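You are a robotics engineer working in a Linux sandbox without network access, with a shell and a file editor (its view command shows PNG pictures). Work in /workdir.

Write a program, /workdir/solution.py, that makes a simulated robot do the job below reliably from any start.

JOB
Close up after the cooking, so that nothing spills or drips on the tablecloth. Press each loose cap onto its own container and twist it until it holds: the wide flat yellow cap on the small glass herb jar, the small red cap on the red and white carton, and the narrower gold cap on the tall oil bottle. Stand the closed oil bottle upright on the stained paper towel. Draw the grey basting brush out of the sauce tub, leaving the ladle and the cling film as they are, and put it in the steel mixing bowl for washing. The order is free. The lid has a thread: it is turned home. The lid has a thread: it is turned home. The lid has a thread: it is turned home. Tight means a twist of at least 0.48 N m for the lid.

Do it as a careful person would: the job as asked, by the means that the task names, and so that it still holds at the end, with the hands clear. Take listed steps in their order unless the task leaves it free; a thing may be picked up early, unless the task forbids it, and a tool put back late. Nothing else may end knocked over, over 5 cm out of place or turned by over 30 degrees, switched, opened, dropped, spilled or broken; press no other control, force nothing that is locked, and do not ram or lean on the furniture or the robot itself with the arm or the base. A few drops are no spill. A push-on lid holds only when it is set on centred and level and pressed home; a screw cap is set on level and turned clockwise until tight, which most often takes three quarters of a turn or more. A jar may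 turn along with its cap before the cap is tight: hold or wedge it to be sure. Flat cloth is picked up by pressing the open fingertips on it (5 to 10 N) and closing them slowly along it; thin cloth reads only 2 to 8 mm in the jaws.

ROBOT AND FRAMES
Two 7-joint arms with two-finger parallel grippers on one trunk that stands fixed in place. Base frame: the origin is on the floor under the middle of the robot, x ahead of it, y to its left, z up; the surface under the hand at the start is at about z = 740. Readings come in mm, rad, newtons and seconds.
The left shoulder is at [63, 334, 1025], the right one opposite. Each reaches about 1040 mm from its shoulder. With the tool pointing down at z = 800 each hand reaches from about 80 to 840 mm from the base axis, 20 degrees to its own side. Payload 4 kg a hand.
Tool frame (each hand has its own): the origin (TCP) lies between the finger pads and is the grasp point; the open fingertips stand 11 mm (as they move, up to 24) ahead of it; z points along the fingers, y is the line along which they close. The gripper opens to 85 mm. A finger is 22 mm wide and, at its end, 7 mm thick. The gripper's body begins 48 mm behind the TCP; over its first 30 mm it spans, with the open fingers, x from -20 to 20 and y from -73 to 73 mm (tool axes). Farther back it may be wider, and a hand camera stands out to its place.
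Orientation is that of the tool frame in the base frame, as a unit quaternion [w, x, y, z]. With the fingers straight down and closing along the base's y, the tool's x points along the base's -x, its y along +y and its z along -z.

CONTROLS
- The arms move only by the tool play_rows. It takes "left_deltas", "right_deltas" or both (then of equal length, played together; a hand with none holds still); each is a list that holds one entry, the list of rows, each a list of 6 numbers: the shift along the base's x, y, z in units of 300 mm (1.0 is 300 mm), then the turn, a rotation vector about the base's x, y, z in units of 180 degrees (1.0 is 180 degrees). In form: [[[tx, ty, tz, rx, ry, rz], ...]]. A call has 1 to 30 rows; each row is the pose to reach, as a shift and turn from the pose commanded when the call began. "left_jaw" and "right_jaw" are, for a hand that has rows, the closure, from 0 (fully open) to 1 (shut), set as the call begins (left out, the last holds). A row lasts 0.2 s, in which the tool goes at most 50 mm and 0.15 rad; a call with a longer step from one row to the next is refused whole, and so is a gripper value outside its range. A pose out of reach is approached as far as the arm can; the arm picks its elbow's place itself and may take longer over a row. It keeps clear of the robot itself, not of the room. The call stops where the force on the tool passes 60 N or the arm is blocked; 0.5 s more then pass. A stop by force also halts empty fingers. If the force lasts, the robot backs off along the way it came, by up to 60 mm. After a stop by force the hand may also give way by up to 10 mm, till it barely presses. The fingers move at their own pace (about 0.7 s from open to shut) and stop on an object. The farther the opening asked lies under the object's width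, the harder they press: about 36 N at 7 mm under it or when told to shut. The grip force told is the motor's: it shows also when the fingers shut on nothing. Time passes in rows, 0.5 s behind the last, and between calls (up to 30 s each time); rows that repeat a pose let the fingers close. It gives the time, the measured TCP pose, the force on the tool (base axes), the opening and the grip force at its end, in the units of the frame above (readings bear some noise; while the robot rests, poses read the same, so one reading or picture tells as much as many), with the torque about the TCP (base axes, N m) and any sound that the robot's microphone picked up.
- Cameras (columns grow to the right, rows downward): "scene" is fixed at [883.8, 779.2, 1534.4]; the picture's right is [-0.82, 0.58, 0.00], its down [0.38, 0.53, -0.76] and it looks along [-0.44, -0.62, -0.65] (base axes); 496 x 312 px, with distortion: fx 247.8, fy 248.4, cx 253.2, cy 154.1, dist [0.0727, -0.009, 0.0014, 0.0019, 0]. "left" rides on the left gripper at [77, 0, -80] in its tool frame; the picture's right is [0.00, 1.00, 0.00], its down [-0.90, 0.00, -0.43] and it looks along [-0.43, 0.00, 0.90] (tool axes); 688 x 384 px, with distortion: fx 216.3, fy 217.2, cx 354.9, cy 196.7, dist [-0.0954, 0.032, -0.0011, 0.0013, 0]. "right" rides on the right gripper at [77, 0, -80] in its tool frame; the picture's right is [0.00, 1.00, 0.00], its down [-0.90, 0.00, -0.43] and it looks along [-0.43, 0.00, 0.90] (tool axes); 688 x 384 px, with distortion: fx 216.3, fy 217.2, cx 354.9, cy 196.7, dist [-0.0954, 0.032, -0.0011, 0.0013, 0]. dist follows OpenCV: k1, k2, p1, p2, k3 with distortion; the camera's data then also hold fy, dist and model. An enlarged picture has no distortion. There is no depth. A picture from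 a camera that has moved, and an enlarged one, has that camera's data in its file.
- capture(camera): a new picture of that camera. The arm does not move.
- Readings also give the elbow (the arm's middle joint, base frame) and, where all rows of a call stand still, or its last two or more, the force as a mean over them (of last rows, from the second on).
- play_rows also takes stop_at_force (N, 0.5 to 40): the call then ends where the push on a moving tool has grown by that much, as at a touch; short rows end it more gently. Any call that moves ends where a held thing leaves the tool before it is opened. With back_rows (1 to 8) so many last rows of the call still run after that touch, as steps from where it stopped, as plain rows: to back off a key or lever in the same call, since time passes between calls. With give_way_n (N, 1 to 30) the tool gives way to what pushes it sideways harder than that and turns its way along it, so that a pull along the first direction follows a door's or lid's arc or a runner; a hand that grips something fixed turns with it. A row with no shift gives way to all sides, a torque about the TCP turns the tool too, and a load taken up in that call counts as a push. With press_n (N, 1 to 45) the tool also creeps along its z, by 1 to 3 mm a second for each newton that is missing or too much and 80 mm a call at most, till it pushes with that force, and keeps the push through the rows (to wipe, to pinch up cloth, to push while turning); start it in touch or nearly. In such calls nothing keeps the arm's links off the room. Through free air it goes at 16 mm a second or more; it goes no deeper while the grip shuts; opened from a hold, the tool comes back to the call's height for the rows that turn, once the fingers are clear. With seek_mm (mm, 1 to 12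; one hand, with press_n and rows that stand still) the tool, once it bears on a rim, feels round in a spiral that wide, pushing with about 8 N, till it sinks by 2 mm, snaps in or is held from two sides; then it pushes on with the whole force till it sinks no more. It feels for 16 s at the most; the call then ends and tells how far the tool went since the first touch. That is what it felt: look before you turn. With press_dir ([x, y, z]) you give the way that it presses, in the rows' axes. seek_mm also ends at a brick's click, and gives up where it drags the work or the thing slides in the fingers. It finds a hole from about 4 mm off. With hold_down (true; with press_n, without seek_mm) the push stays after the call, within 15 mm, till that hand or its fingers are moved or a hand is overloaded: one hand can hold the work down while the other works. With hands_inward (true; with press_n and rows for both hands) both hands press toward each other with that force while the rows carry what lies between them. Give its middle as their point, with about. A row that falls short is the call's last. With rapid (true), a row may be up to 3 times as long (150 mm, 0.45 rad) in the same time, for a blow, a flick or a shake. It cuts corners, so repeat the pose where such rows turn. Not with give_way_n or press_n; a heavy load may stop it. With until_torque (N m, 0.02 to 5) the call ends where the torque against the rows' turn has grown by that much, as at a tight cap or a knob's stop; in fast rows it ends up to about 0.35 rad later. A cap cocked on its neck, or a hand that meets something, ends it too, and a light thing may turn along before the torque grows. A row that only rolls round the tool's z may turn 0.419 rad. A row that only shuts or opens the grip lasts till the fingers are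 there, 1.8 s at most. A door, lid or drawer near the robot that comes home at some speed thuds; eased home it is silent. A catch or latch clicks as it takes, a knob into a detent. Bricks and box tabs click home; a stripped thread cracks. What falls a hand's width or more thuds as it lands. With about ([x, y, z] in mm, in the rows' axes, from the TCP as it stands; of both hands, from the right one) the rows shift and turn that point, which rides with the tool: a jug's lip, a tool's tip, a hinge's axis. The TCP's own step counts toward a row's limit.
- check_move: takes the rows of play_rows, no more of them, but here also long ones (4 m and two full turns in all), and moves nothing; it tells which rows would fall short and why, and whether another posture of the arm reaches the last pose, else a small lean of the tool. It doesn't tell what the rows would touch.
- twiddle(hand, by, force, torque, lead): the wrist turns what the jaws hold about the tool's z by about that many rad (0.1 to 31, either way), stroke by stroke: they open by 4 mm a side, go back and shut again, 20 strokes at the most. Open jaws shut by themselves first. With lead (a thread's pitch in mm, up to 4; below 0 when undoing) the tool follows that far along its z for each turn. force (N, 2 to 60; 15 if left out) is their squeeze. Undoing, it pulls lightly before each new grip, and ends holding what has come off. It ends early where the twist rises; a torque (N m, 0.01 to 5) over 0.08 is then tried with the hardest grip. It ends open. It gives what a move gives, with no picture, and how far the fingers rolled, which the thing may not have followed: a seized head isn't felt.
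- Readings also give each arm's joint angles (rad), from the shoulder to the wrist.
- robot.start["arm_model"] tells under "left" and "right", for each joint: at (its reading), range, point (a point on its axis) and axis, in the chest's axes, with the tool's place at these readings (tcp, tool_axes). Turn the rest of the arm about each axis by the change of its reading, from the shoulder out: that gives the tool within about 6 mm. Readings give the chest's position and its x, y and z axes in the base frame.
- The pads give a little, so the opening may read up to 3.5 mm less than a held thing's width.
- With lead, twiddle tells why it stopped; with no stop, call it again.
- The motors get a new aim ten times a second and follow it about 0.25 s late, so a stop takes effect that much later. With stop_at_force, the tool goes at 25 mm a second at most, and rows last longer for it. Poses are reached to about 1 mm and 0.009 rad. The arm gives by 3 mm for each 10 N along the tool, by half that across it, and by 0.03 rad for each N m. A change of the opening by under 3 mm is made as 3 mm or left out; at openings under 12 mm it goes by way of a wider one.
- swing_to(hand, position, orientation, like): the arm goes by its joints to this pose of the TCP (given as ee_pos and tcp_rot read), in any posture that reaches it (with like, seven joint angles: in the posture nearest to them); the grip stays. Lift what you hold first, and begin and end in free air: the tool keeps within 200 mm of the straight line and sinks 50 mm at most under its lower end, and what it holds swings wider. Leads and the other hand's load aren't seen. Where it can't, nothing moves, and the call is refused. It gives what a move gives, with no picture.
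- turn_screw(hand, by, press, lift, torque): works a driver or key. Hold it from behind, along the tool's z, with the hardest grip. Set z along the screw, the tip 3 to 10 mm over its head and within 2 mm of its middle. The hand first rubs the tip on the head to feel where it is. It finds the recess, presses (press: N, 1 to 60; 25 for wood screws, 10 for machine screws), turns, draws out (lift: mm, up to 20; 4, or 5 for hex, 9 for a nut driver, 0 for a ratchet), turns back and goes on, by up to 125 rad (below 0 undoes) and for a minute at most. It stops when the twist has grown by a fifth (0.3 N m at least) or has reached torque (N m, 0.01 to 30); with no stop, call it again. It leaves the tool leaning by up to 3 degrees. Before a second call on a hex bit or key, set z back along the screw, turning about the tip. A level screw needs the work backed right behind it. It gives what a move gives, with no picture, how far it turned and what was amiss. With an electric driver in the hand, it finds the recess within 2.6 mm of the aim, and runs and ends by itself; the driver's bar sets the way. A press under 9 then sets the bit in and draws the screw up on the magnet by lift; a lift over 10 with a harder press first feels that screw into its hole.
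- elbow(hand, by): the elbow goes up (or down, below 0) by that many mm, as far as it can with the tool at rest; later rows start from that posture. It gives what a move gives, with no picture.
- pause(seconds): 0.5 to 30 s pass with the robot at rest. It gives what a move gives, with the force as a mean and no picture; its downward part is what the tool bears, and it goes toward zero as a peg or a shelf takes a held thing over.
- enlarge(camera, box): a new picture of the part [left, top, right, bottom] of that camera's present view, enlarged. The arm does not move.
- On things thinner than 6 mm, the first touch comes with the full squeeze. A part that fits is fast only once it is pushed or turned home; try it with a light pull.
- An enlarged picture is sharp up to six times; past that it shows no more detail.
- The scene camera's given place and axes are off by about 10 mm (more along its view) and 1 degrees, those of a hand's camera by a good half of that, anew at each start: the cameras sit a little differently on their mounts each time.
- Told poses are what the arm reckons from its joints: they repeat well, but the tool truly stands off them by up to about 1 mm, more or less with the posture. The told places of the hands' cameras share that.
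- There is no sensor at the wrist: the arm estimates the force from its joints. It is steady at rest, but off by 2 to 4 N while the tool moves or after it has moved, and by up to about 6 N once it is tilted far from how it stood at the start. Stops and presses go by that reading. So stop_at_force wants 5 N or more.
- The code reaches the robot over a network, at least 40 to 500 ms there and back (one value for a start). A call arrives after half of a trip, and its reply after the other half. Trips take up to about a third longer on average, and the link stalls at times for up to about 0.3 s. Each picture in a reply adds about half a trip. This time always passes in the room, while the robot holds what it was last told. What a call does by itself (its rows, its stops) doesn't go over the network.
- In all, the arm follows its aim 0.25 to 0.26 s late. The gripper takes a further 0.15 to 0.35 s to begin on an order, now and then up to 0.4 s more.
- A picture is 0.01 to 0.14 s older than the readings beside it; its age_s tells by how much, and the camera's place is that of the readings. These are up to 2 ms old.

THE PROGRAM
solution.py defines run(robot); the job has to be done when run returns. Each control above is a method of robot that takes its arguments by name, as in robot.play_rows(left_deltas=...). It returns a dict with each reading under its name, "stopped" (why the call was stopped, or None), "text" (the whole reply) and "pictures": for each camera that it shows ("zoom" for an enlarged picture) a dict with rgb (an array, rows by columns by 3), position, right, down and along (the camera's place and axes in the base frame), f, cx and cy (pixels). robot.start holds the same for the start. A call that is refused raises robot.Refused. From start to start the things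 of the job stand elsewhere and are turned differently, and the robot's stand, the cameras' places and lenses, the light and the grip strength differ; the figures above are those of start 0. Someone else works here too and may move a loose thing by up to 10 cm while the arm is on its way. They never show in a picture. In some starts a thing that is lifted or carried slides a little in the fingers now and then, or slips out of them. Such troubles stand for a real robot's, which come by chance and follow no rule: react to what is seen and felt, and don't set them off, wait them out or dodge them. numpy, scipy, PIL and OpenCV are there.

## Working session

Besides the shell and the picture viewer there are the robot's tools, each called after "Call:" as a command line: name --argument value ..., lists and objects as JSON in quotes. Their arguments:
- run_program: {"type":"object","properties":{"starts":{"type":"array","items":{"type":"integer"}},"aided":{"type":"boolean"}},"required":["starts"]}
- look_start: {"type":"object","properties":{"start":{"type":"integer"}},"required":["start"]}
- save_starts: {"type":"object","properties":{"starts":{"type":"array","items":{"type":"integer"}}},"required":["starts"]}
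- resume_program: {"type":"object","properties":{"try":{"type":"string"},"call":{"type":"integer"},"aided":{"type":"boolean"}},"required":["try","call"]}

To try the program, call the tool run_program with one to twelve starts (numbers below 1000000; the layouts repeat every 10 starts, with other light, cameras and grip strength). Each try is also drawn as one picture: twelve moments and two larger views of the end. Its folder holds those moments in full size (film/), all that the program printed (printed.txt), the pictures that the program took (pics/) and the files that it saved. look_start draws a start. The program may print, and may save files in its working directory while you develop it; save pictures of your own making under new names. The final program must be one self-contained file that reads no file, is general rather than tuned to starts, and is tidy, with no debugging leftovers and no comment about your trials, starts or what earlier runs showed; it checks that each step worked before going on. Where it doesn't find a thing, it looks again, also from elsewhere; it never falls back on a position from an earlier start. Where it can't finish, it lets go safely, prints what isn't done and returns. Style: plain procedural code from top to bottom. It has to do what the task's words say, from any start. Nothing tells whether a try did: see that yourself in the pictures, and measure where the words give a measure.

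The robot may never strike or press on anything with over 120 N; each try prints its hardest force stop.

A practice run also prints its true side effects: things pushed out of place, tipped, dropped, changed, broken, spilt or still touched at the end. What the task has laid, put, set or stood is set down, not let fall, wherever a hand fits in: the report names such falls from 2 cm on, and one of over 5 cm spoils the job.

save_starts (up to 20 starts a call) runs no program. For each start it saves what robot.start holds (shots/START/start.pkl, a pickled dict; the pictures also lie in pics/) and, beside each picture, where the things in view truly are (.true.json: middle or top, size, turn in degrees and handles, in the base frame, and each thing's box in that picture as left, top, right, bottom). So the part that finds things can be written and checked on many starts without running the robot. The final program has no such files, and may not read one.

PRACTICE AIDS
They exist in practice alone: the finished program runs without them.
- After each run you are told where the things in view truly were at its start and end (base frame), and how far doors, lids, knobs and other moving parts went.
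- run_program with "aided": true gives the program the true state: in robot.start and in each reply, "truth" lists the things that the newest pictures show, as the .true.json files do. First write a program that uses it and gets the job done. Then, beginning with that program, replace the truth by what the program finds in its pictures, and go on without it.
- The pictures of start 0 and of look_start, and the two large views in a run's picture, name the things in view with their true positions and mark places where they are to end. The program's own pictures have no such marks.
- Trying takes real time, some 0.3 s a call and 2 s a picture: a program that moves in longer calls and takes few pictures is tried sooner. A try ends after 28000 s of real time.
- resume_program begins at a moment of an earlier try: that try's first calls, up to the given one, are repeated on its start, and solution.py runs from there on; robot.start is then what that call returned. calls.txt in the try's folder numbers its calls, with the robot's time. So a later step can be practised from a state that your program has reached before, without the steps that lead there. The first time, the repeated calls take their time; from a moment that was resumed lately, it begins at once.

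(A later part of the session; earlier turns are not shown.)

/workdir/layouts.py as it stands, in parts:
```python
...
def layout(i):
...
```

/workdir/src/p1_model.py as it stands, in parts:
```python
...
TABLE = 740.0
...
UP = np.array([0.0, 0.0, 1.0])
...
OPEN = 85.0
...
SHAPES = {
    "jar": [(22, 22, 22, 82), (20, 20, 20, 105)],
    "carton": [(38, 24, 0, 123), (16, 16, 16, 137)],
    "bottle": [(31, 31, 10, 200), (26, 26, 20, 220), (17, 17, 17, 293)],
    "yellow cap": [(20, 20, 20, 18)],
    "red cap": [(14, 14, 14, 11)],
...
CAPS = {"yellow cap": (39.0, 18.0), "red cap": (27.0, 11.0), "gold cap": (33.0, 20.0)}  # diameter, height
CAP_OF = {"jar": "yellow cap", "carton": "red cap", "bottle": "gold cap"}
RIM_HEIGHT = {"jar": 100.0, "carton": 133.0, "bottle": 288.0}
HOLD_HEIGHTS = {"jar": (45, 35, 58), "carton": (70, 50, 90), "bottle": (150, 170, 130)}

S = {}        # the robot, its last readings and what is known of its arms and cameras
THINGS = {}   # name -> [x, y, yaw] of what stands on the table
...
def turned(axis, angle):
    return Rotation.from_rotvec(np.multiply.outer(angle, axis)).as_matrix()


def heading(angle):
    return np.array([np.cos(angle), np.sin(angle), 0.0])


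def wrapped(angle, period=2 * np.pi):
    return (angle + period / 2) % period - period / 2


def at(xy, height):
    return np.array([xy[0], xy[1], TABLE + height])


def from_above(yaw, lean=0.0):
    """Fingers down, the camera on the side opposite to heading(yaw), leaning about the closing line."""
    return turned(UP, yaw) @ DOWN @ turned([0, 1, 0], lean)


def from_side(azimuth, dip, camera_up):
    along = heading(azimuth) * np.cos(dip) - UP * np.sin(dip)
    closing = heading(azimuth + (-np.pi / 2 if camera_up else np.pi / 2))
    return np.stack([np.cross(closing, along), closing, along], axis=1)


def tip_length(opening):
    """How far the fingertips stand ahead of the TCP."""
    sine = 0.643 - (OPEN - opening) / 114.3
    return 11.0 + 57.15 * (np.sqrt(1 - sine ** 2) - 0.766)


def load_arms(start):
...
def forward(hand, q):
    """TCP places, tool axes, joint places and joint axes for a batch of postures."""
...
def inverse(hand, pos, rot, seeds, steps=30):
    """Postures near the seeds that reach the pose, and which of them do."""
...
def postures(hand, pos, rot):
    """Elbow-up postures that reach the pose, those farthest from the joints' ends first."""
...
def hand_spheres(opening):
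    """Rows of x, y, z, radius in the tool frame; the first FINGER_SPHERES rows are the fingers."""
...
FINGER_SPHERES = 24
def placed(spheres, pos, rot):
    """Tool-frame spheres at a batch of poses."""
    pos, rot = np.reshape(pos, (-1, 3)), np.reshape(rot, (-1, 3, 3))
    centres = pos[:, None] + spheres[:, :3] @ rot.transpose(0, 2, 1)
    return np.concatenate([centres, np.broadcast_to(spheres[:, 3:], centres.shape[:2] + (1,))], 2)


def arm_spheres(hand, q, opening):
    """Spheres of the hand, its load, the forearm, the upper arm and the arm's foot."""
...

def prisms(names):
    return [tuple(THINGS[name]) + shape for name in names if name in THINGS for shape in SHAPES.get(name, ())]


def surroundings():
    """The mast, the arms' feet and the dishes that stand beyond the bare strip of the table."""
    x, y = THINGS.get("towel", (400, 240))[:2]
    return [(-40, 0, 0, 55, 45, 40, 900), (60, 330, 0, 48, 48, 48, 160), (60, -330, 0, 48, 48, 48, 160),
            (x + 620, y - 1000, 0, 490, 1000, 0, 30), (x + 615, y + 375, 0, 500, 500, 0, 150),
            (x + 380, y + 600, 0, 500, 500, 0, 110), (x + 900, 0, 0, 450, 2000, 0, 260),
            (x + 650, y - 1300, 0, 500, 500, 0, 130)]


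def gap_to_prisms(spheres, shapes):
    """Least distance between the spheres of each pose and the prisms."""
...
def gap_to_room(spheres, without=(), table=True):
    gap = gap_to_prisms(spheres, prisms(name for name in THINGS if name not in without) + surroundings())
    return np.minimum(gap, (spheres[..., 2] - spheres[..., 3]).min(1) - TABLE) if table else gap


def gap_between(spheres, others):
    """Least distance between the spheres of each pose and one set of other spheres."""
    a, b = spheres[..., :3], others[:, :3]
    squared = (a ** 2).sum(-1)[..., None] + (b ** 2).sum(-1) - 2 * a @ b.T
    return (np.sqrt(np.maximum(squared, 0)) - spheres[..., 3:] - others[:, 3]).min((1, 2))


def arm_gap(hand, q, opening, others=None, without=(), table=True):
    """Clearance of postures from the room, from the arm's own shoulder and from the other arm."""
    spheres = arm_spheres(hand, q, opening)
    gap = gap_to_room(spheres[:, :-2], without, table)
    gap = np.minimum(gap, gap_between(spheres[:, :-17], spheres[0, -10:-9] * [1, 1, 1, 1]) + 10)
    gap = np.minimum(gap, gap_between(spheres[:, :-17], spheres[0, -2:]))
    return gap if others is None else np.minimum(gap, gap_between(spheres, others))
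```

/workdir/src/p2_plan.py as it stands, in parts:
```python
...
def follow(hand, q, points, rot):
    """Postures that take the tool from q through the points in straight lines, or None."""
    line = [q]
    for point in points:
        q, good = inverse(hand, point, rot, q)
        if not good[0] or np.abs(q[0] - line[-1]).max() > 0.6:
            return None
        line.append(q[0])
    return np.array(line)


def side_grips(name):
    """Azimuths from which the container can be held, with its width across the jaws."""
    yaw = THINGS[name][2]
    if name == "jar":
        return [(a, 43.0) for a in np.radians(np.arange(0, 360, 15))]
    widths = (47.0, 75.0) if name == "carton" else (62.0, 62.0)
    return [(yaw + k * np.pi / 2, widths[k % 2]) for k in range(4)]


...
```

View /workdir/v/a.png

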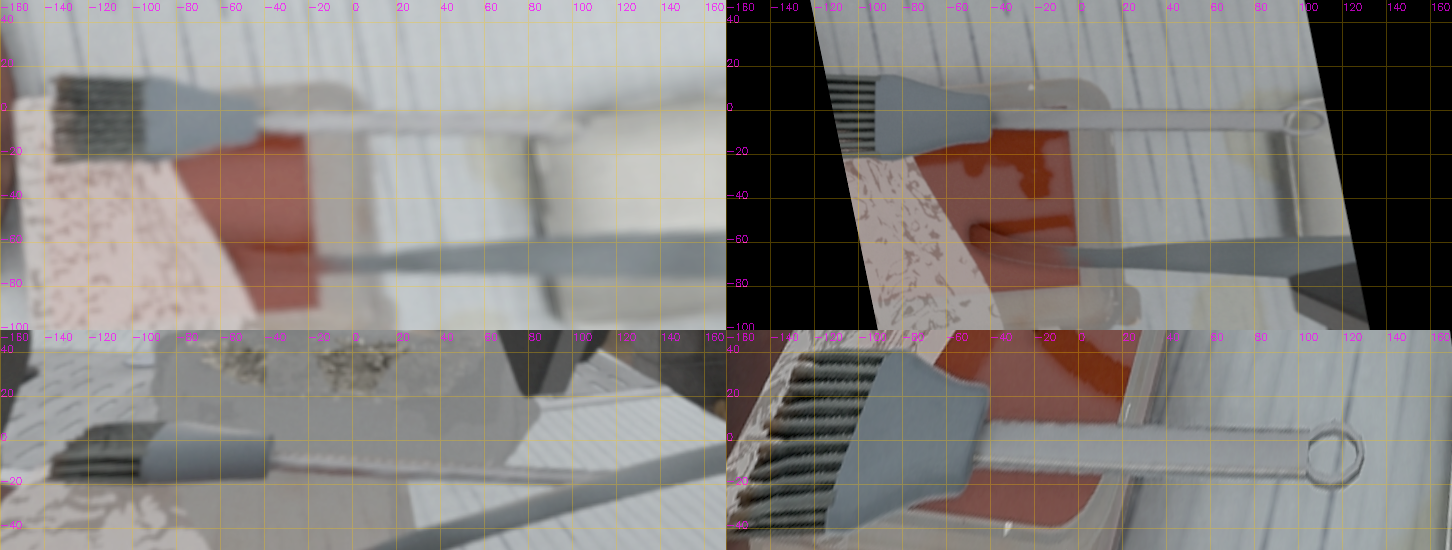

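```bash
cd /workdir/src; python3 - <<'E'
s=open('p1_model.py').read()
s=s.replace('''HOLD_HEIGHTS = {"jar": (45, 35, 58), "carton": (70, 50, 90), "bottle": (150, 170, 130)}
''','''HOLD_HEIGHTS = {"jar": (45, 35, 58), "carton": (70, 50, 90), "bottle": (165, 145, 125)}
# Grips from above: width across the jaws and height of the fingertips.
TOP_GRIPS = {"yellow cap": (39.0, 3.5), "red cap": (27.0, 2.5), "gold cap": (33.0, 3.5),
             "jar": (43.0, 58.0), "carton": (47.0, 92.0), "bottle": (27.0, 245.0)}
''')
s=s.replace('''    gap = np.minimum(gap, gap_between(spheres[:, :-17], spheres[0, -10:-9] * [1, 1, 1, 1]) + 10)
''','')
s=s.replace('''def prisms(names):
    return [tuple(THINGS[name]) + shape for name in names if name in THINGS for shape in SHAPES.get(name, ())]
''','''def prisms(names):
    return [tuple(THINGS[name]) + shape for name in names if name in THINGS for shape in SHAPES.get(name, ())]


def body_spheres(name):
    """Spheres that fill a container standing at the origin."""
    if name == "carton":
        return np.array([(x, y, z, 16) for x in (-24, 0, 24) for y in (-10, 10) for z in (16, 40, 64, 88, 112)], float)
    if name == "jar":
        return np.array([(0, 0, z, 23) for z in (14, 30, 50, 70, 85)], float)
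    body = [(x, y, z, 21) for x in (-12, 12) for y in (-12, 12) for z in range(18, 200, 28)]
    return np.array(body + [(0, 0, z, 19) for z in (215, 240, 260, 278)], float)
''')
open('p1_model.py','w').write(s)
s=open('p2_plan.py').read()
s=s[:s.index('def side_grips')]
s+='''def plan_top_grip(name, need):
    """A grip from straight above by the right hand, with that much room: its pose and posture, or None."""
    width, tips = TOP_GRIPS[name]
    yaws = THINGS[name][2] + np.array([0, np.pi]) if name == "carton" else np.radians(np.arange(0, 360, 10))
    line = at(THINGS[name], tips + tip_length(width)) + np.linspace(0, 120, 7)[:, None] * UP
    rots = from_above(yaws)
    spheres = placed(hand_spheres(width + 18), np.tile(line, (len(yaws), 1)), np.repeat(rots, 7, 0))
    gaps = gap_to_room(spheres, (name,), table=False).reshape(-1, 7).min(1)
    for k in np.argsort(-np.minimum(gaps, 25) + 2 * np.cos(yaws)):
        if gaps[k] >= need:
            for q in postures("right", line[0], rots[k])[:3]:
                way = follow("right", q, line[2::2], rots[k])
                if way is not None and np.abs(way[:, 6]).max() < 2.8 and \\
                        arm_gap("right", way, width + 18, without=(name,), table=False).min() >= need - 1:
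                    return {"pos": line[0], "before": line[-1], "rot": rots[k], "yaw": yaws[k], "q": way[-1],
                            "opening": width + 18}
    return None


def twist_sweep(name):
    """The right arm's postures over the container, round the last joint clockwise, and their spheres."""
    diameter = CAPS[CAP_OF[name]][0]
    pos = at(THINGS[name], RIM_HEIGHT[name] - 12 + tip_length(diameter))
    for q in postures("right", pos, from_above(np.pi))[:1]:
        sweep = np.tile(q, (37, 1))
        sweep[:, 6] = np.linspace(-2.7, 2.7, 37) * -S["right"]["axes"][0][2]
        spheres = arm_spheres("right", sweep, diameter + 12)
        return sweep, spheres[:, :-17], gap_to_room(spheres[:, :-2], (name, CAP_OF[name]))
    return None


def plan_twist(sweep, others, least):
    """The best free stroke of that sweep beside the holding hand: first posture, yaw and length, or None."""
    q, spheres, gaps = sweep
    gaps, best = np.minimum(gaps, gap_between(spheres, others)), None
    for need in (least + 12, least + 8, least + 4, least):
        for first, end in np.flatnonzero(np.diff(np.r_[0, gaps > need, 0])).reshape(-1, 2):
            steps = min(end - first - 1, 16)
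            score = min(steps, 12) * 1.5 + need - least
            if steps >= 6 and (best is None or score > best["score"]):
                first += (end - first - 1 - steps) // 2
                tool = forward("right", q[first])[1][0]
                best = {"q": q[first], "yaw": np.arctan2(-tool[1, 0], -tool[0, 0]), "stroke": 0.15 * steps,
                        "score": score}
    return best


def side_grips(name, need):
    """Grips from the left side that the hand alone has room for, the best first."""
    yaw, cap = THINGS[name][2], CAP_OF[name]
    if name == "jar":
        sides = [(azimuth, 43.0) for azimuth in np.radians(np.arange(-150, -15, 15))]
    else:
        widths = (47.0, 75.0) if name == "carton" else (62.0, 62.0)
        sides = [(yaw + k * np.pi / 2, widths[k % 2]) for k in range(4) if np.sin(yaw + k * np.pi / 2) < -0.3]
    grips = []
    for azimuth, width in sides:
        opening = min(OPEN, width + 26)
        kinds = [(rank, height, dip, up, back, rise) for rank, height in enumerate(HOLD_HEIGHTS[name])
                 for dip in (0.1, 0.3, 0.5) for up in (True, False) for back, rise in ((80, 25), (60, 70), (25, 110))]
        rots = np.array([from_side(azimuth, dip, up) for _, _, dip, up, _, _ in kinds])
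        lines = np.array([at(THINGS[name], height) - rot[:, 2] * (tip_length(width) - 15)
                          + np.linspace(0, 1, 6)[:, None] * (UP * rise - heading(azimuth) * back)
                          for (_, height, _, _, back, rise), rot in zip(kinds, rots)])
        spheres = placed(hand_spheres(opening), lines, np.repeat(rots, 6, 0))
        gaps = np.minimum(gap_to_room(spheres, (name, cap)), gap_to_prisms(spheres[:, FINGER_SPHERES:], prisms([name])) + 6)
        gaps = np.minimum(gaps.reshape(-1, 6).min(1), gap_to_prisms(spheres[5::6], prisms([name])) + 6)
        gaps = np.minimum(gaps, gap_to_room(placed(hand_spheres(width), lines[:, 0], rots), (name, cap)))
        for (rank, _, dip, up, _, rise), rot, line, gap in zip(kinds, rots, lines, gaps):
            if gap >= need:
                merit = min(gap, 22) - 10 * dip - rise / 30 - 1.5 * rank - 3 * (not up) - 9 * np.sin(azimuth) \\
                    - (6 if width > 70 else 0)
                grips.append((merit, line, rot, width, opening))
    return sorted(grips, key=lambda grip: -grip[0])


def plan_hold(name, need):
    """A side grip by the left hand that leaves the right hand room to twist the cap, or None."""
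    grips, without = side_grips(name, need), (name, CAP_OF[name])
    sweep = twist_sweep(name) if grips else None
    if sweep is None:
        return None
    pairs = []
    for grip in grips[:150]:
        twist = plan_twist(sweep, placed(hand_spheres(grip[3]), grip[1][0], grip[2])[0], need)
        if twist is not None:
            pairs.append((grip[0] + twist["score"],) + grip[1:])
    for score, line, rot, width, opening in sorted(pairs, key=lambda pair: -pair[0])[:12]:
        for q in postures("left", line[0], rot)[:5]:
            way = follow("left", q, line[1:], rot)
            if way is None or arm_gap("left", way, opening, without=without).min() < need - 1 \\
                    or gap_to_room(arm_spheres("left", way, opening)[:, -17:-2]).min() < 25:
                continue
            twist = plan_twist(sweep, arm_spheres("left", q, width)[0], need)
            if twist is not None:
                return {"pos": line[0], "before": line[-1], "rot": rot, "q": way[-1], "width": width,
                        "opening": opening, "twist": twist, "score": score}
    return None


def plan_carry(hand, q, name, width, goal, spins, lifts):
    """Tool poses that carry a gripped container upright to the goal, as low and as straight as can be."""
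    tcp, tool = (part[0] for part in forward(hand, q)[:2])
    start, body = at(THINGS[name], 0), body_spheres(name)
    routes = []
    vias = [(start + at(goal, 0)) / 2] + [at((x, y), 0) for x in np.arange(250, 640, 25)
                                          for y in np.linspace(start[1], goal[1], 7)]
    for lift in lifts:
        for spin in spins:
            for via in vias:
                length = np.linalg.norm(via - start) + np.linalg.norm(via - at(goal, 0))
                routes.append((length + 12 * lift + 60 * abs(spin), lift, spin, via))
    for _, lift, spin, via in sorted(routes, key=lambda route: route[0]):
        legs = [np.linspace(a, b, int(np.linalg.norm(b - a) / 15) + 2)[1:] for a, b in ((start, via), (via, at(goal, 0)))]
        feet = np.vstack([start] + legs) + lift * UP
        spun = turned(UP, np.linspace(0, spin, len(feet)))
        tcps, tools = feet + spun @ (tcp - start), spun @ tool
        spheres = np.concatenate([placed(body, feet, spun @ turned(UP, THINGS[name][2])),
                                  placed(hand_spheres(width), tcps, tools)], 1)
        gaps = gap_to_room(spheres, (name,), table=False)
        steps = np.arange(len(feet))
        if np.any(gaps < np.minimum(10, np.minimum(gaps[0] - 1.5 + steps, gaps[-1] - 1.5 + steps[::-1]))) or gaps[-1] < 2:
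            continue
        way = [q]
        for pos, rot in zip(tcps[::2], tools[::2]):
            step, good = inverse(hand, pos, rot, way[-1])
            if not good[0] or np.abs(step[0] - way[-1]).max() > 0.7:
                break
            way.append(step[0])
        else:
            if gap_to_room(arm_spheres(hand, way, width)[:, -17:-2], (name,)).min() > 15:
                return {"tcps": tcps, "tools": tools, "lift": lift, "spin": spin}
    return None


def job_plans(name, need):
    """The grip on a container's cap and the hold on the container; either may be None."""
    return plan_top_grip(CAP_OF[name], need - 3), plan_hold(name, need)


def plan_room(name, need):
    """Which container to move where, so that this one and its cap can be worked on: name and new place, or None."""
    cap, options = CAP_OF[name], []
    had_grip = plan_top_grip(cap, need - 3) is not None
    for mover in CAP_OF:
        x, y, yaw = home = THINGS[mover]
        if mover != name and min(np.hypot(x - THINGS[n][0], y - THINGS[n][1]) for n in (name, cap)) > 260:
            continue
        others = prisms(n for n in THINGS if n != mover) + surroundings()
        spins = [0] + ([wrapped(a - yaw, np.pi) for a in np.radians([90, 60, 120])] if mover == "carton" else [])
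        for spin in spins:
            shifts = np.array([(dx, dy) for dx in range(-175, 176, 25) for dy in range(-250, 251, 25)], float)
            shifts = shifts[x + shifts[:, 0] >= min(x, THINGS["towel"][0] - 100)]
            feet = np.c_[shifts + (x, y), np.full(len(shifts), TABLE)]
            gaps = gap_to_prisms(placed(body_spheres(mover), feet, np.tile(turned(UP, yaw + spin), (len(feet), 1, 1))), others)
            options += [(np.hypot(*shift) + 30 * abs(spin) - min(gap, 60) + (60 if mover == "bottle" else 0), mover,
                         [x + shift[0], y + shift[1], yaw + spin]) for shift, gap in zip(shifts, gaps) if gap > 18]
    grips = {mover: plan_top_grip(mover, 6) for mover in {option[1] for option in options}}
    second_best, tested = None, 0
    for _, mover, place in sorted(options, key=lambda option: option[0]):
        if grips[mover] is None or tested > 150:
            continue
        home, THINGS[mover] = THINGS[mover], place
        has_grip = plan_top_grip(cap, need + 1) is not None
        tested += has_grip
        solved = has_grip and plan_hold(name, need + 4) is not None
        can_let_go = (solved or has_grip and not had_grip and second_best is None) and plan_top_grip(mover, 8) is not None
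        THINGS[mover] = home
        if can_let_go and plan_carry("right", follow("right", grips[mover]["q"], [grips[mover]["pos"]], grips[mover]["rot"])[-1],
                                     mover, TOP_GRIPS[mover][0], place, [place[2] - home[2]], (5, 28)) is not None:
            if solved:
                return mover, place
            second_best = mover, place
    return second_best
'''
s=s.replace('''        if not good[0] or np.abs(q[0] - line[-1]).max() > 0.6:''','''        if not good[0] or np.abs(q[0] - line[-1]).max() > 0.8:''')
open('p2_plan.py','w').write(s)
E
cd ..; cat > t.py <<'E'
import sys,os,time,pickle
os.system('cat src/p1_model.py src/p2_plan.py > m.py')
import m,numpy as np
from layouts import *
m.load_arms(pickle.load(open('shots/0/start.pkl','rb')))
NEED=10
for i in range(int(sys.argv[1]),int(sys.argv[2])):
    m.THINGS.clear(); m.THINGS.update(layout(i)); out=f'{i}: '; t=time.time()
    todo=['jar','carton','bottle']; moves=0
    while todo:
        for n in todo:
            if n=='bottle' and len(todo)>1: continue
            g,h=m.job_plans(n,NEED)
            if g and h: break
        else:
            n=todo[0]; r=m.plan_room(n,NEED); moves+=1
            if r is None or moves>5: out+=f'| {n} STUCK'; break
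            out+=f"| for {n} ({bool(m.plan_top_grip(m.CAP_OF[n],NEED-3))}) MOVE {r[0]} {np.round(np.subtract(r[1],m.THINGS[r[0]]),1)} "; m.THINGS[r[0]]=r[1]; continue
        z=h['rot'][:,2]
        out+=f"| {n} az{np.degrees(np.arctan2(z[1],z[0])):.0f} dip{np.degrees(np.arcsin(-z[2])):.0f} {'up' if h['rot'][2,0]>0 else 'dn'} z{h['pos'][2]-740:.0f} w{h['width']:.0f} st{h['twist']['stroke']:.1f} "
        todo.remove(n); del m.THINGS[m.CAP_OF[n]]
        if n=='bottle':
            q=m.follow('left',h['q'],[h['pos']],h['rot'])[-1]; az=np.arctan2(z[1],z[0])
            c=m.plan_carry('left',q,'bottle',62,m.THINGS['towel'],[np.radians(a)-az for a in (-90,-110,-130)],(8,35,150))
            out+='carry '+(f"{c['lift']} {np.degrees(c['spin']):.0f}" if c else 'NONE')
    print(out,'%.0fs'%(time.time()-t),flush=True)
E
python3 t.py 0 10
```

```text
0: | jar az-105 dip17 up z47 w43 st1.5 | carton az-90 dip29 dn z70 w75 st1.2 | bottle STUCK 3s
1: | jar az-90 dip17 up z47 w43 st1.2 | carton az-44 dip6 up z70 w75 st1.6 | for bottle (False) MOVE jar [ 0. 25.  0.] | bottle az-51 dip6 up z165 w62 st2.4 carry 150 -39 2s
2: | jar az-105 dip17 up z47 w43 st1.5 | for carton (False) MOVE carton [100.   0.   0.] | carton az-99 dip29 dn z90 w75 st1.1 | bottle az-81 dip17 up z166 w62 st1.8 carry 8 -9 1s
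3: | jar az-105 dip17 up z47 w43 st1.6 | for carton (False) MOVE carton [ 25.  -50.    0.5] | carton az-60 dip6 up z71 w47 st2.4 | bottle az-114 dip17 up z166 w62 st1.8 carry 8 4 2s
4: | jar az-90 dip17 up z47 w43 st1.2 | for carton (False) MOVE carton [  0. -25.   0.] | carton az-103 dip6 up z70 w75 st2.1 | for bottle (False) MOVE bottle [-50. -25.   0.] | bottle az-94 dip17 up z166 w62 st1.8 carry 150 4 2s
5: | jar az-105 dip17 up z47 w43 st1.6 | for carton (False) MOVE carton [   0.  -100.     0.5] | carton az-90 dip17 up z72 w47 st1.1 | bottle az-120 dip17 up z166 w62 st1.8 carry 8 10 9s
6: | jar az-90 dip17 up z47 w43 st1.1 | carton STUCK 54s
7: | jar az-60 dip17 up z47 w43 st1.5 | carton az-68 dip6 up z70 w75 st1.9 | bottle az-84 dip17 up z166 w62 st1.8 carry 8 -6 0s
8: | jar az-90 dip17 up z47 w43 st1.1 | carton az-90 dip29 dn z70 w75 st0.9 | bottle az-74 dip17 up z166 w62 st1.6 carry 150 -16 1s
9: | for jar (True) MOVE jar [-50.   0.   0.] | jar az-90 dip17 up z47 w43 st1.2 | carton az-90 dip29 dn z70 w75 st1.1 | bottle az-70 dip6 up z165 w62 st2.4 carry 150 -20 4s
```

```bash
cd /workdir; cat > t2.py <<'E'
import m,numpy as np,pickle
from layouts import *
np.set_printoptions(precision=2,suppress=True,linewidth=150)
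m.load_arms(pickle.load(open('shots/0/start.pkl','rb')))
m.THINGS.update(layout(0)); del m.THINGS['yellow cap'],m.THINGS['red cap']
print(m.plan_top_grip('bottle',6))
p=m.at(m.THINGS['bottle'],269)
for y in (2,3.14,4):
    q=m.postures('right',p,m.from_above(y)); print(q[:2]); w=m.follow('right',q[0],[p+[0,0,40],p+[0,0,80],p+[0,0,120]],m.from_above(y)); print(w, m.arm_gap('right',w,45,without=('bottle',),table=False))
E
python3 t2.py
```

```text
{'pos': array([ 337.  , -285.  , 1008.85]), 'before': array([ 337.  , -285.  , 1128.85]), 'rot': array([[ 1., -0.,  0.],
       [-0., -1.,  0.],
       [ 0.,  0., -1.]]), 'yaw': np.float64(3.141592653589793), 'q': array([ 0.08, -0.08, -0.06,  1.67, -0.01,  1.55, -0.15]), 'opening': 45.0}
[[ 0.08 -0.01 -0.07  2.   -0.    1.15 -1.3 ]
 [ 0.05 -0.01 -0.1   2.   -0.    1.15 -1.3 ]]
[[ 0.08 -0.01 -0.07  2.   -0.    1.15 -1.3 ]
 [ 0.08 -0.05 -0.07  1.9  -0.    1.29 -1.29]
 [ 0.08 -0.07 -0.07  1.79 -0.    1.42 -1.29]
 [ 0.08 -0.08 -0.06  1.67 -0.01  1.55 -1.29]] [66.9 66.9 66.9 66.9]
[[ 0.08 -0.01 -0.07  2.   -0.    1.15 -0.16]
 [ 0.26 -0.02  0.1   2.01  0.    1.15 -0.16]]
[[ 0.08 -0.01 -0.07  2.   -0.    1.15 -0.16]
 [ 0.08 -0.05 -0.07  1.9  -0.    1.29 -0.15]
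 [ 0.08 -0.07 -0.07  1.79 -0.    1.42 -0.15]
 [ 0.08 -0.08 -0.06  1.67 -0.01  1.55 -0.15]] [66.9 66.9 66.9 66.9]
[[ 0.09 -0.01 -0.07  2.   -0.    1.15  0.7 ]
 [ 0.06 -0.01 -0.09  2.   -0.    1.15  0.7 ]]
[[ 0.09 -0.01 -0.07  2.   -0.    1.15  0.7 ]
 [ 0.09 -0.05 -0.06  1.9  -0.    1.29  0.71]
 [ 0.09 -0.07 -0.06  1.79 -0.    1.42  0.71]
 [ 0.09 -0.08 -0.06  1.67 -0.    1.55  0.71]] [66.9 66.9 66.9 66.9]
```

```bash
cd /workdir; cat > t2.py <<'E'
import m,numpy as np,pickle
from layouts import *
np.set_printoptions(precision=2,suppress=True,linewidth=150)
m.load_arms(pickle.load(open('shots/0/start.pkl','rb')))
m.THINGS.update(layout(0)); del m.THINGS['yellow cap'],m.THINGS['red cap']
for b in ([337,-285],[287,-310],[420,-335],[312,-310]):
    m.THINGS['bottle'][:2]=b
    print(b,[m.plan_top_grip('gold cap',n) is not None for n in (2,5,7,11)],[m.plan_hold('bottle',n) is not None for n in (2,6,10,14)])
E
python3 t2.py
```

```text
[337, -285] [False, False, False, False] [True, True, True, True]
[287, -310] [True, True, False, False] [True, True, True, True]
[420, -335] [True, True, False, False] [True, True, True, False]
[312, -310] [True, True, False, False] [True, True, True, True]
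```

```bash
cd /workdir/src; python3 - <<'E'
s=open('p1_model.py').read()
s=s.replace('"bottle": (165, 145, 125)','"bottle": (176, 160, 140)').replace("490, 1000, 0, 30)","490, 1000, 0, 20)")
open('p1_model.py','w').write(s)
s=open('p2_plan.py').read()
s=s.replace("min(gap, 22) - 10 * dip - rise / 30","min(gap, 22) - 10 * abs(dip - (0.3 if name == \"bottle\" else 0)) - rise / 30")
s=s[:s.index('def job_plans')]
s+='''def free_places(name):
    """Places and turns for a container on bare table, near and roomy ones first."""
    x, y, yaw = THINGS[name]
    others = [n for n in THINGS if n != name]
    shifts = np.array([(dx, dy) for dx in range(-200, 201, 25) for dy in range(-250, 451, 25)], float)
    shifts = shifts[x + shifts[:, 0] >= min(x, THINGS["towel"][0] - 95)]
    feet, places = np.c_[shifts + (x, y), np.full(len(shifts), TABLE)], []
    for spin in [0] + ([wrapped(np.radians(80) - yaw, np.pi)] if name == "carton" else []):
        body = placed(body_spheres(name), feet, np.tile(turned(UP, yaw + spin), (len(feet), 1, 1)))
        gaps = gap_to_prisms(body, prisms(others) + surroundings())
        to_tall = gap_to_prisms(body, prisms(n for n in others if n in CAP_OF))
        to_caps = gap_to_prisms(body, prisms(n for n in others if n in CAPS))
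        costs = np.hypot(*shifts.T) + 15 * abs(spin) - 1.2 * np.minimum(to_tall, 110) - np.minimum(to_caps, 80)
        places += [(cost, [foot[0], foot[1], yaw + spin]) for cost, foot, gap in zip(costs, feet, gaps) if gap > 16]
    return [place for _, place in sorted(places, key=lambda entry: entry[0])]


def plan_shift(name, grip, place, lifts):
    q = follow("right", grip["q"], [grip["pos"]], grip["rot"])
    spin = wrapped(place[2] - THINGS[name][2])
    return None if q is None else plan_carry("right", q[-1], name, TOP_GRIPS[name][0], place, [spin], lifts)


def plan_room(name):
    """Which container to move where so that this one and its cap can be worked on: name and place, or None."""
    cap = CAP_OF[name]
    cap_is_free = plan_top_grip(cap, GRIP_ROOM) is not None
    crowded = np.array([list(at(THINGS[name if cap_is_free else cap], 10)) + [0]])[None]
    movers = sorted(CAP_OF, key=lambda mover: gap_to_prisms(crowded, prisms([mover]))[0])
    for mover in movers:
        grip, home, helps = plan_top_grip(mover, GRIP_ROOM), THINGS[mover], []
        for place in free_places(mover)[:120] if grip else ():
            THINGS[mover] = place
            if gap_to_prisms(crowded, prisms([mover]))[0] > (0 if cap_is_free else 70) - 100 * (cap_is_free and mover == name):
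                solved = plan_top_grip(cap, GRIP_ROOM + 3) is not None and plan_hold(name, HOLD_ROOM + 3) is not None
                helps.append((not solved, len(helps), place))
            THINGS[mover] = home
            if helps and not helps[-1][0] and helps[-1][2] is place and plan_shift(mover, grip, place, (5, 30)):
                return mover, place
            if len(helps) > (40 if cap_is_free else 12):
                break
        for _, _, place in sorted(helps) if not cap_is_free or mover != name else ():
            if np.hypot(place[0] - home[0], place[1] - home[1]) > 20 and plan_shift(mover, grip, place, (5, 30)):
                return mover, place
    return None
'''
open('p2_plan.py','w').write(s)
s=open('p1_model.py').read()
s=s.replace('''
S = {} ''','''GRIP_ROOM = 5.0    # clearance wanted round the hand that grips from above
HOLD_ROOM = 9.0    # and round the two hands while a cap is twisted

S = {} ''')
open('p1_model.py','w').write(s)
E
cd ..; sed -i 's/g,h=m.job_plans(n,NEED)/g,h=m.plan_top_grip(m.CAP_OF[n],m.GRIP_ROOM),m.plan_hold(n,m.HOLD_ROOM)/; s/m.plan_room(n,NEED)/m.plan_room(n)/; s/NEED-3/m.GRIP_ROOM/; s/(8,35,150)/(8,32,150)/' t.py; cp t.py tplan.py; export OMP_NUM_THREADS=1; python3 tplan.py 0 10; (python3 tplan.py 10 40 > /tmp/a.txt & sleep 1; python3 tplan.py 40 70 > /tmp/b.txt; wait); cat /tmp/a.txt /tmp/b.txt > /tmp/c.txt; grep -c . /tmp/c.txt; grep -E "STUCK|NONE" /tmp/c.txt; grep -o "carry [0-9]*" /tmp/c.txt | sort | uniq -c; awk '{n=gsub(/MOVE/,"");c[n]++}END{for(k in c)print k,c[k]}' /tmp/c.txt;  grep -o "[0-9]*s$" /tmp/c.txt | sort -n | tail -3
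```

```text
0: | jar az-105 dip17 up z47 w43 st1.6 | carton az-90 dip29 dn z70 w75 st1.6 | for bottle (False) MOVE carton [  0. 100.   0.] | for bottle (False) MOVE bottle [  0. -25.   0.] | bottle az-83 dip17 up z177 w62 st1.8 carry 8 -27 1s
1: | jar az-90 dip17 up z47 w43 st1.2 | carton az-44 dip6 up z70 w75 st1.6 | bottle az-51 dip17 up z177 w62 st1.9 carry 8 -79 1s
2: | jar az-105 dip17 up z47 w43 st1.6 | for carton (False) MOVE carton [100. -25.   0.] | carton az-99 dip29 dn z90 w75 st1.2 | bottle az-81 dip17 up z177 w62 st1.8 carry 8 -9 1s
3: | jar az-105 dip17 up z47 w43 st1.6 | for carton (False) MOVE carton [ 50. -50.   0.] | carton az-89 dip29 dn z73 w47 st1.2 | bottle az-114 dip17 up z177 w62 st1.8 carry 8 4 1s
4: | jar az-90 dip17 up z47 w43 st1.2 | for carton (False) MOVE carton [  0. 125.   0.] | carton az-103 dip17 dn z90 w75 st1.9 | for bottle (False) MOVE bottle [  0. -25.   0.] | bottle az-94 dip17 up z177 w62 st1.9 carry 150 4 2s
5: | jar az-105 dip17 up z47 w43 st1.6 | for carton (False) MOVE carton [25. 25.  0.] | for carton (True) MOVE carton [-50.   25.    0.3] | carton az-100 dip29 dn z73 w47 st1.2 | bottle az-120 dip17 up z177 w62 st1.8 carry 150 10 6s
6: | jar az-90 dip17 up z47 w43 st1.1 | for carton (True) MOVE carton [ 0.   0.  -0.4] | carton az-100 dip6 up z71 w47 st2.4 | for bottle (False) MOVE carton [ 0. 75.  0.] | for bottle (False) MOVE bottle [  0. -50.   0.] | bottle az-76 dip17 up z177 w62 st1.8 carry 150 -14 3s
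7: | jar az-75 dip17 up z47 w43 st1.6 | carton az-68 dip6 up z70 w75 st1.9 | bottle az-84 dip17 up z177 w62 st1.8 carry 8 -6 0s
8: | jar az-90 dip17 up z47 w43 st1.1 | carton az-90 dip29 dn z70 w75 st0.9 | bottle az-74 dip17 up z177 w62 st1.8 carry 150 -16 1s
9: | for jar (True) MOVE jar [-50.   0.   0.] | jar az-90 dip17 up z47 w43 st1.2 | carton az-90 dip29 dn z70 w75 st0.9 | bottle az-70 dip17 up z177 w62 st1.8 carry 150 -20 2s
60
11: | jar az-75 dip17 up z47 w43 st1.3 | for carton (True) MOVE jar [25.  0.  0.] | for carton (True) MOVE bottle [  0. -25.   0.] | for carton (True) MOVE bottle [  0. -25.   0.] | for carton (True) MOVE jar [25.  0.  0.] | for carton (True) MOVE bottle [  0. -25.   0.] | carton STUCK 11s
15: | jar az-30 dip17 up z47 w43 st1.6 | for carton (True) MOVE carton [0. 0. 0.] | for carton (True) MOVE carton [0. 0. 0.] | for carton (True) MOVE carton [0. 0. 0.] | for carton (True) MOVE carton [0. 0. 0.] | for carton (True) MOVE carton [0. 0. 0.] | carton STUCK 28s
43: | for jar (True) MOVE jar [150.  25.   0.] | jar az-75 dip17 up z47 w43 st1.2 | for carton (False) MOVE carton [ 0. 50.  0.] | for carton (True) MOVE carton [0. 0. 0.] | for carton (True) MOVE carton [0. 0. 0.] | for carton (True) MOVE carton [0. 0. 0.] | carton STUCK 2s
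60: | for jar (True) MOVE bottle [  0. -25.   0.] | for jar (True) MOVE carton [50.   0.   1.3] | for jar (True) MOVE bottle [  0. -25.   0.] | for jar (True) MOVE bottle [25.  0.  0.] | for jar (True) MOVE bottle [-25.   0.   0.] | jar STUCK 29s
65: | jar az-75 dip17 up z47 w43 st1.2 | carton az-50 dip29 dn z70 w75 st0.9 | for bottle (False) MOVE jar [ 0. 25.  0.] | for bottle (False) MOVE bottle [ 25. -25.   0.] | for bottle (False) MOVE jar [ 0. 25.  0.] | for bottle (False) MOVE jar [-25.   0.   0.] | for bottle (False) MOVE jar [-25.   0.   0.] | bottle STUCK 2s
     13 carry 150
      2 carry 32
     40 carry 8
0 7
1 26
2 15
3 6
5 6
13s
28s
29s
```

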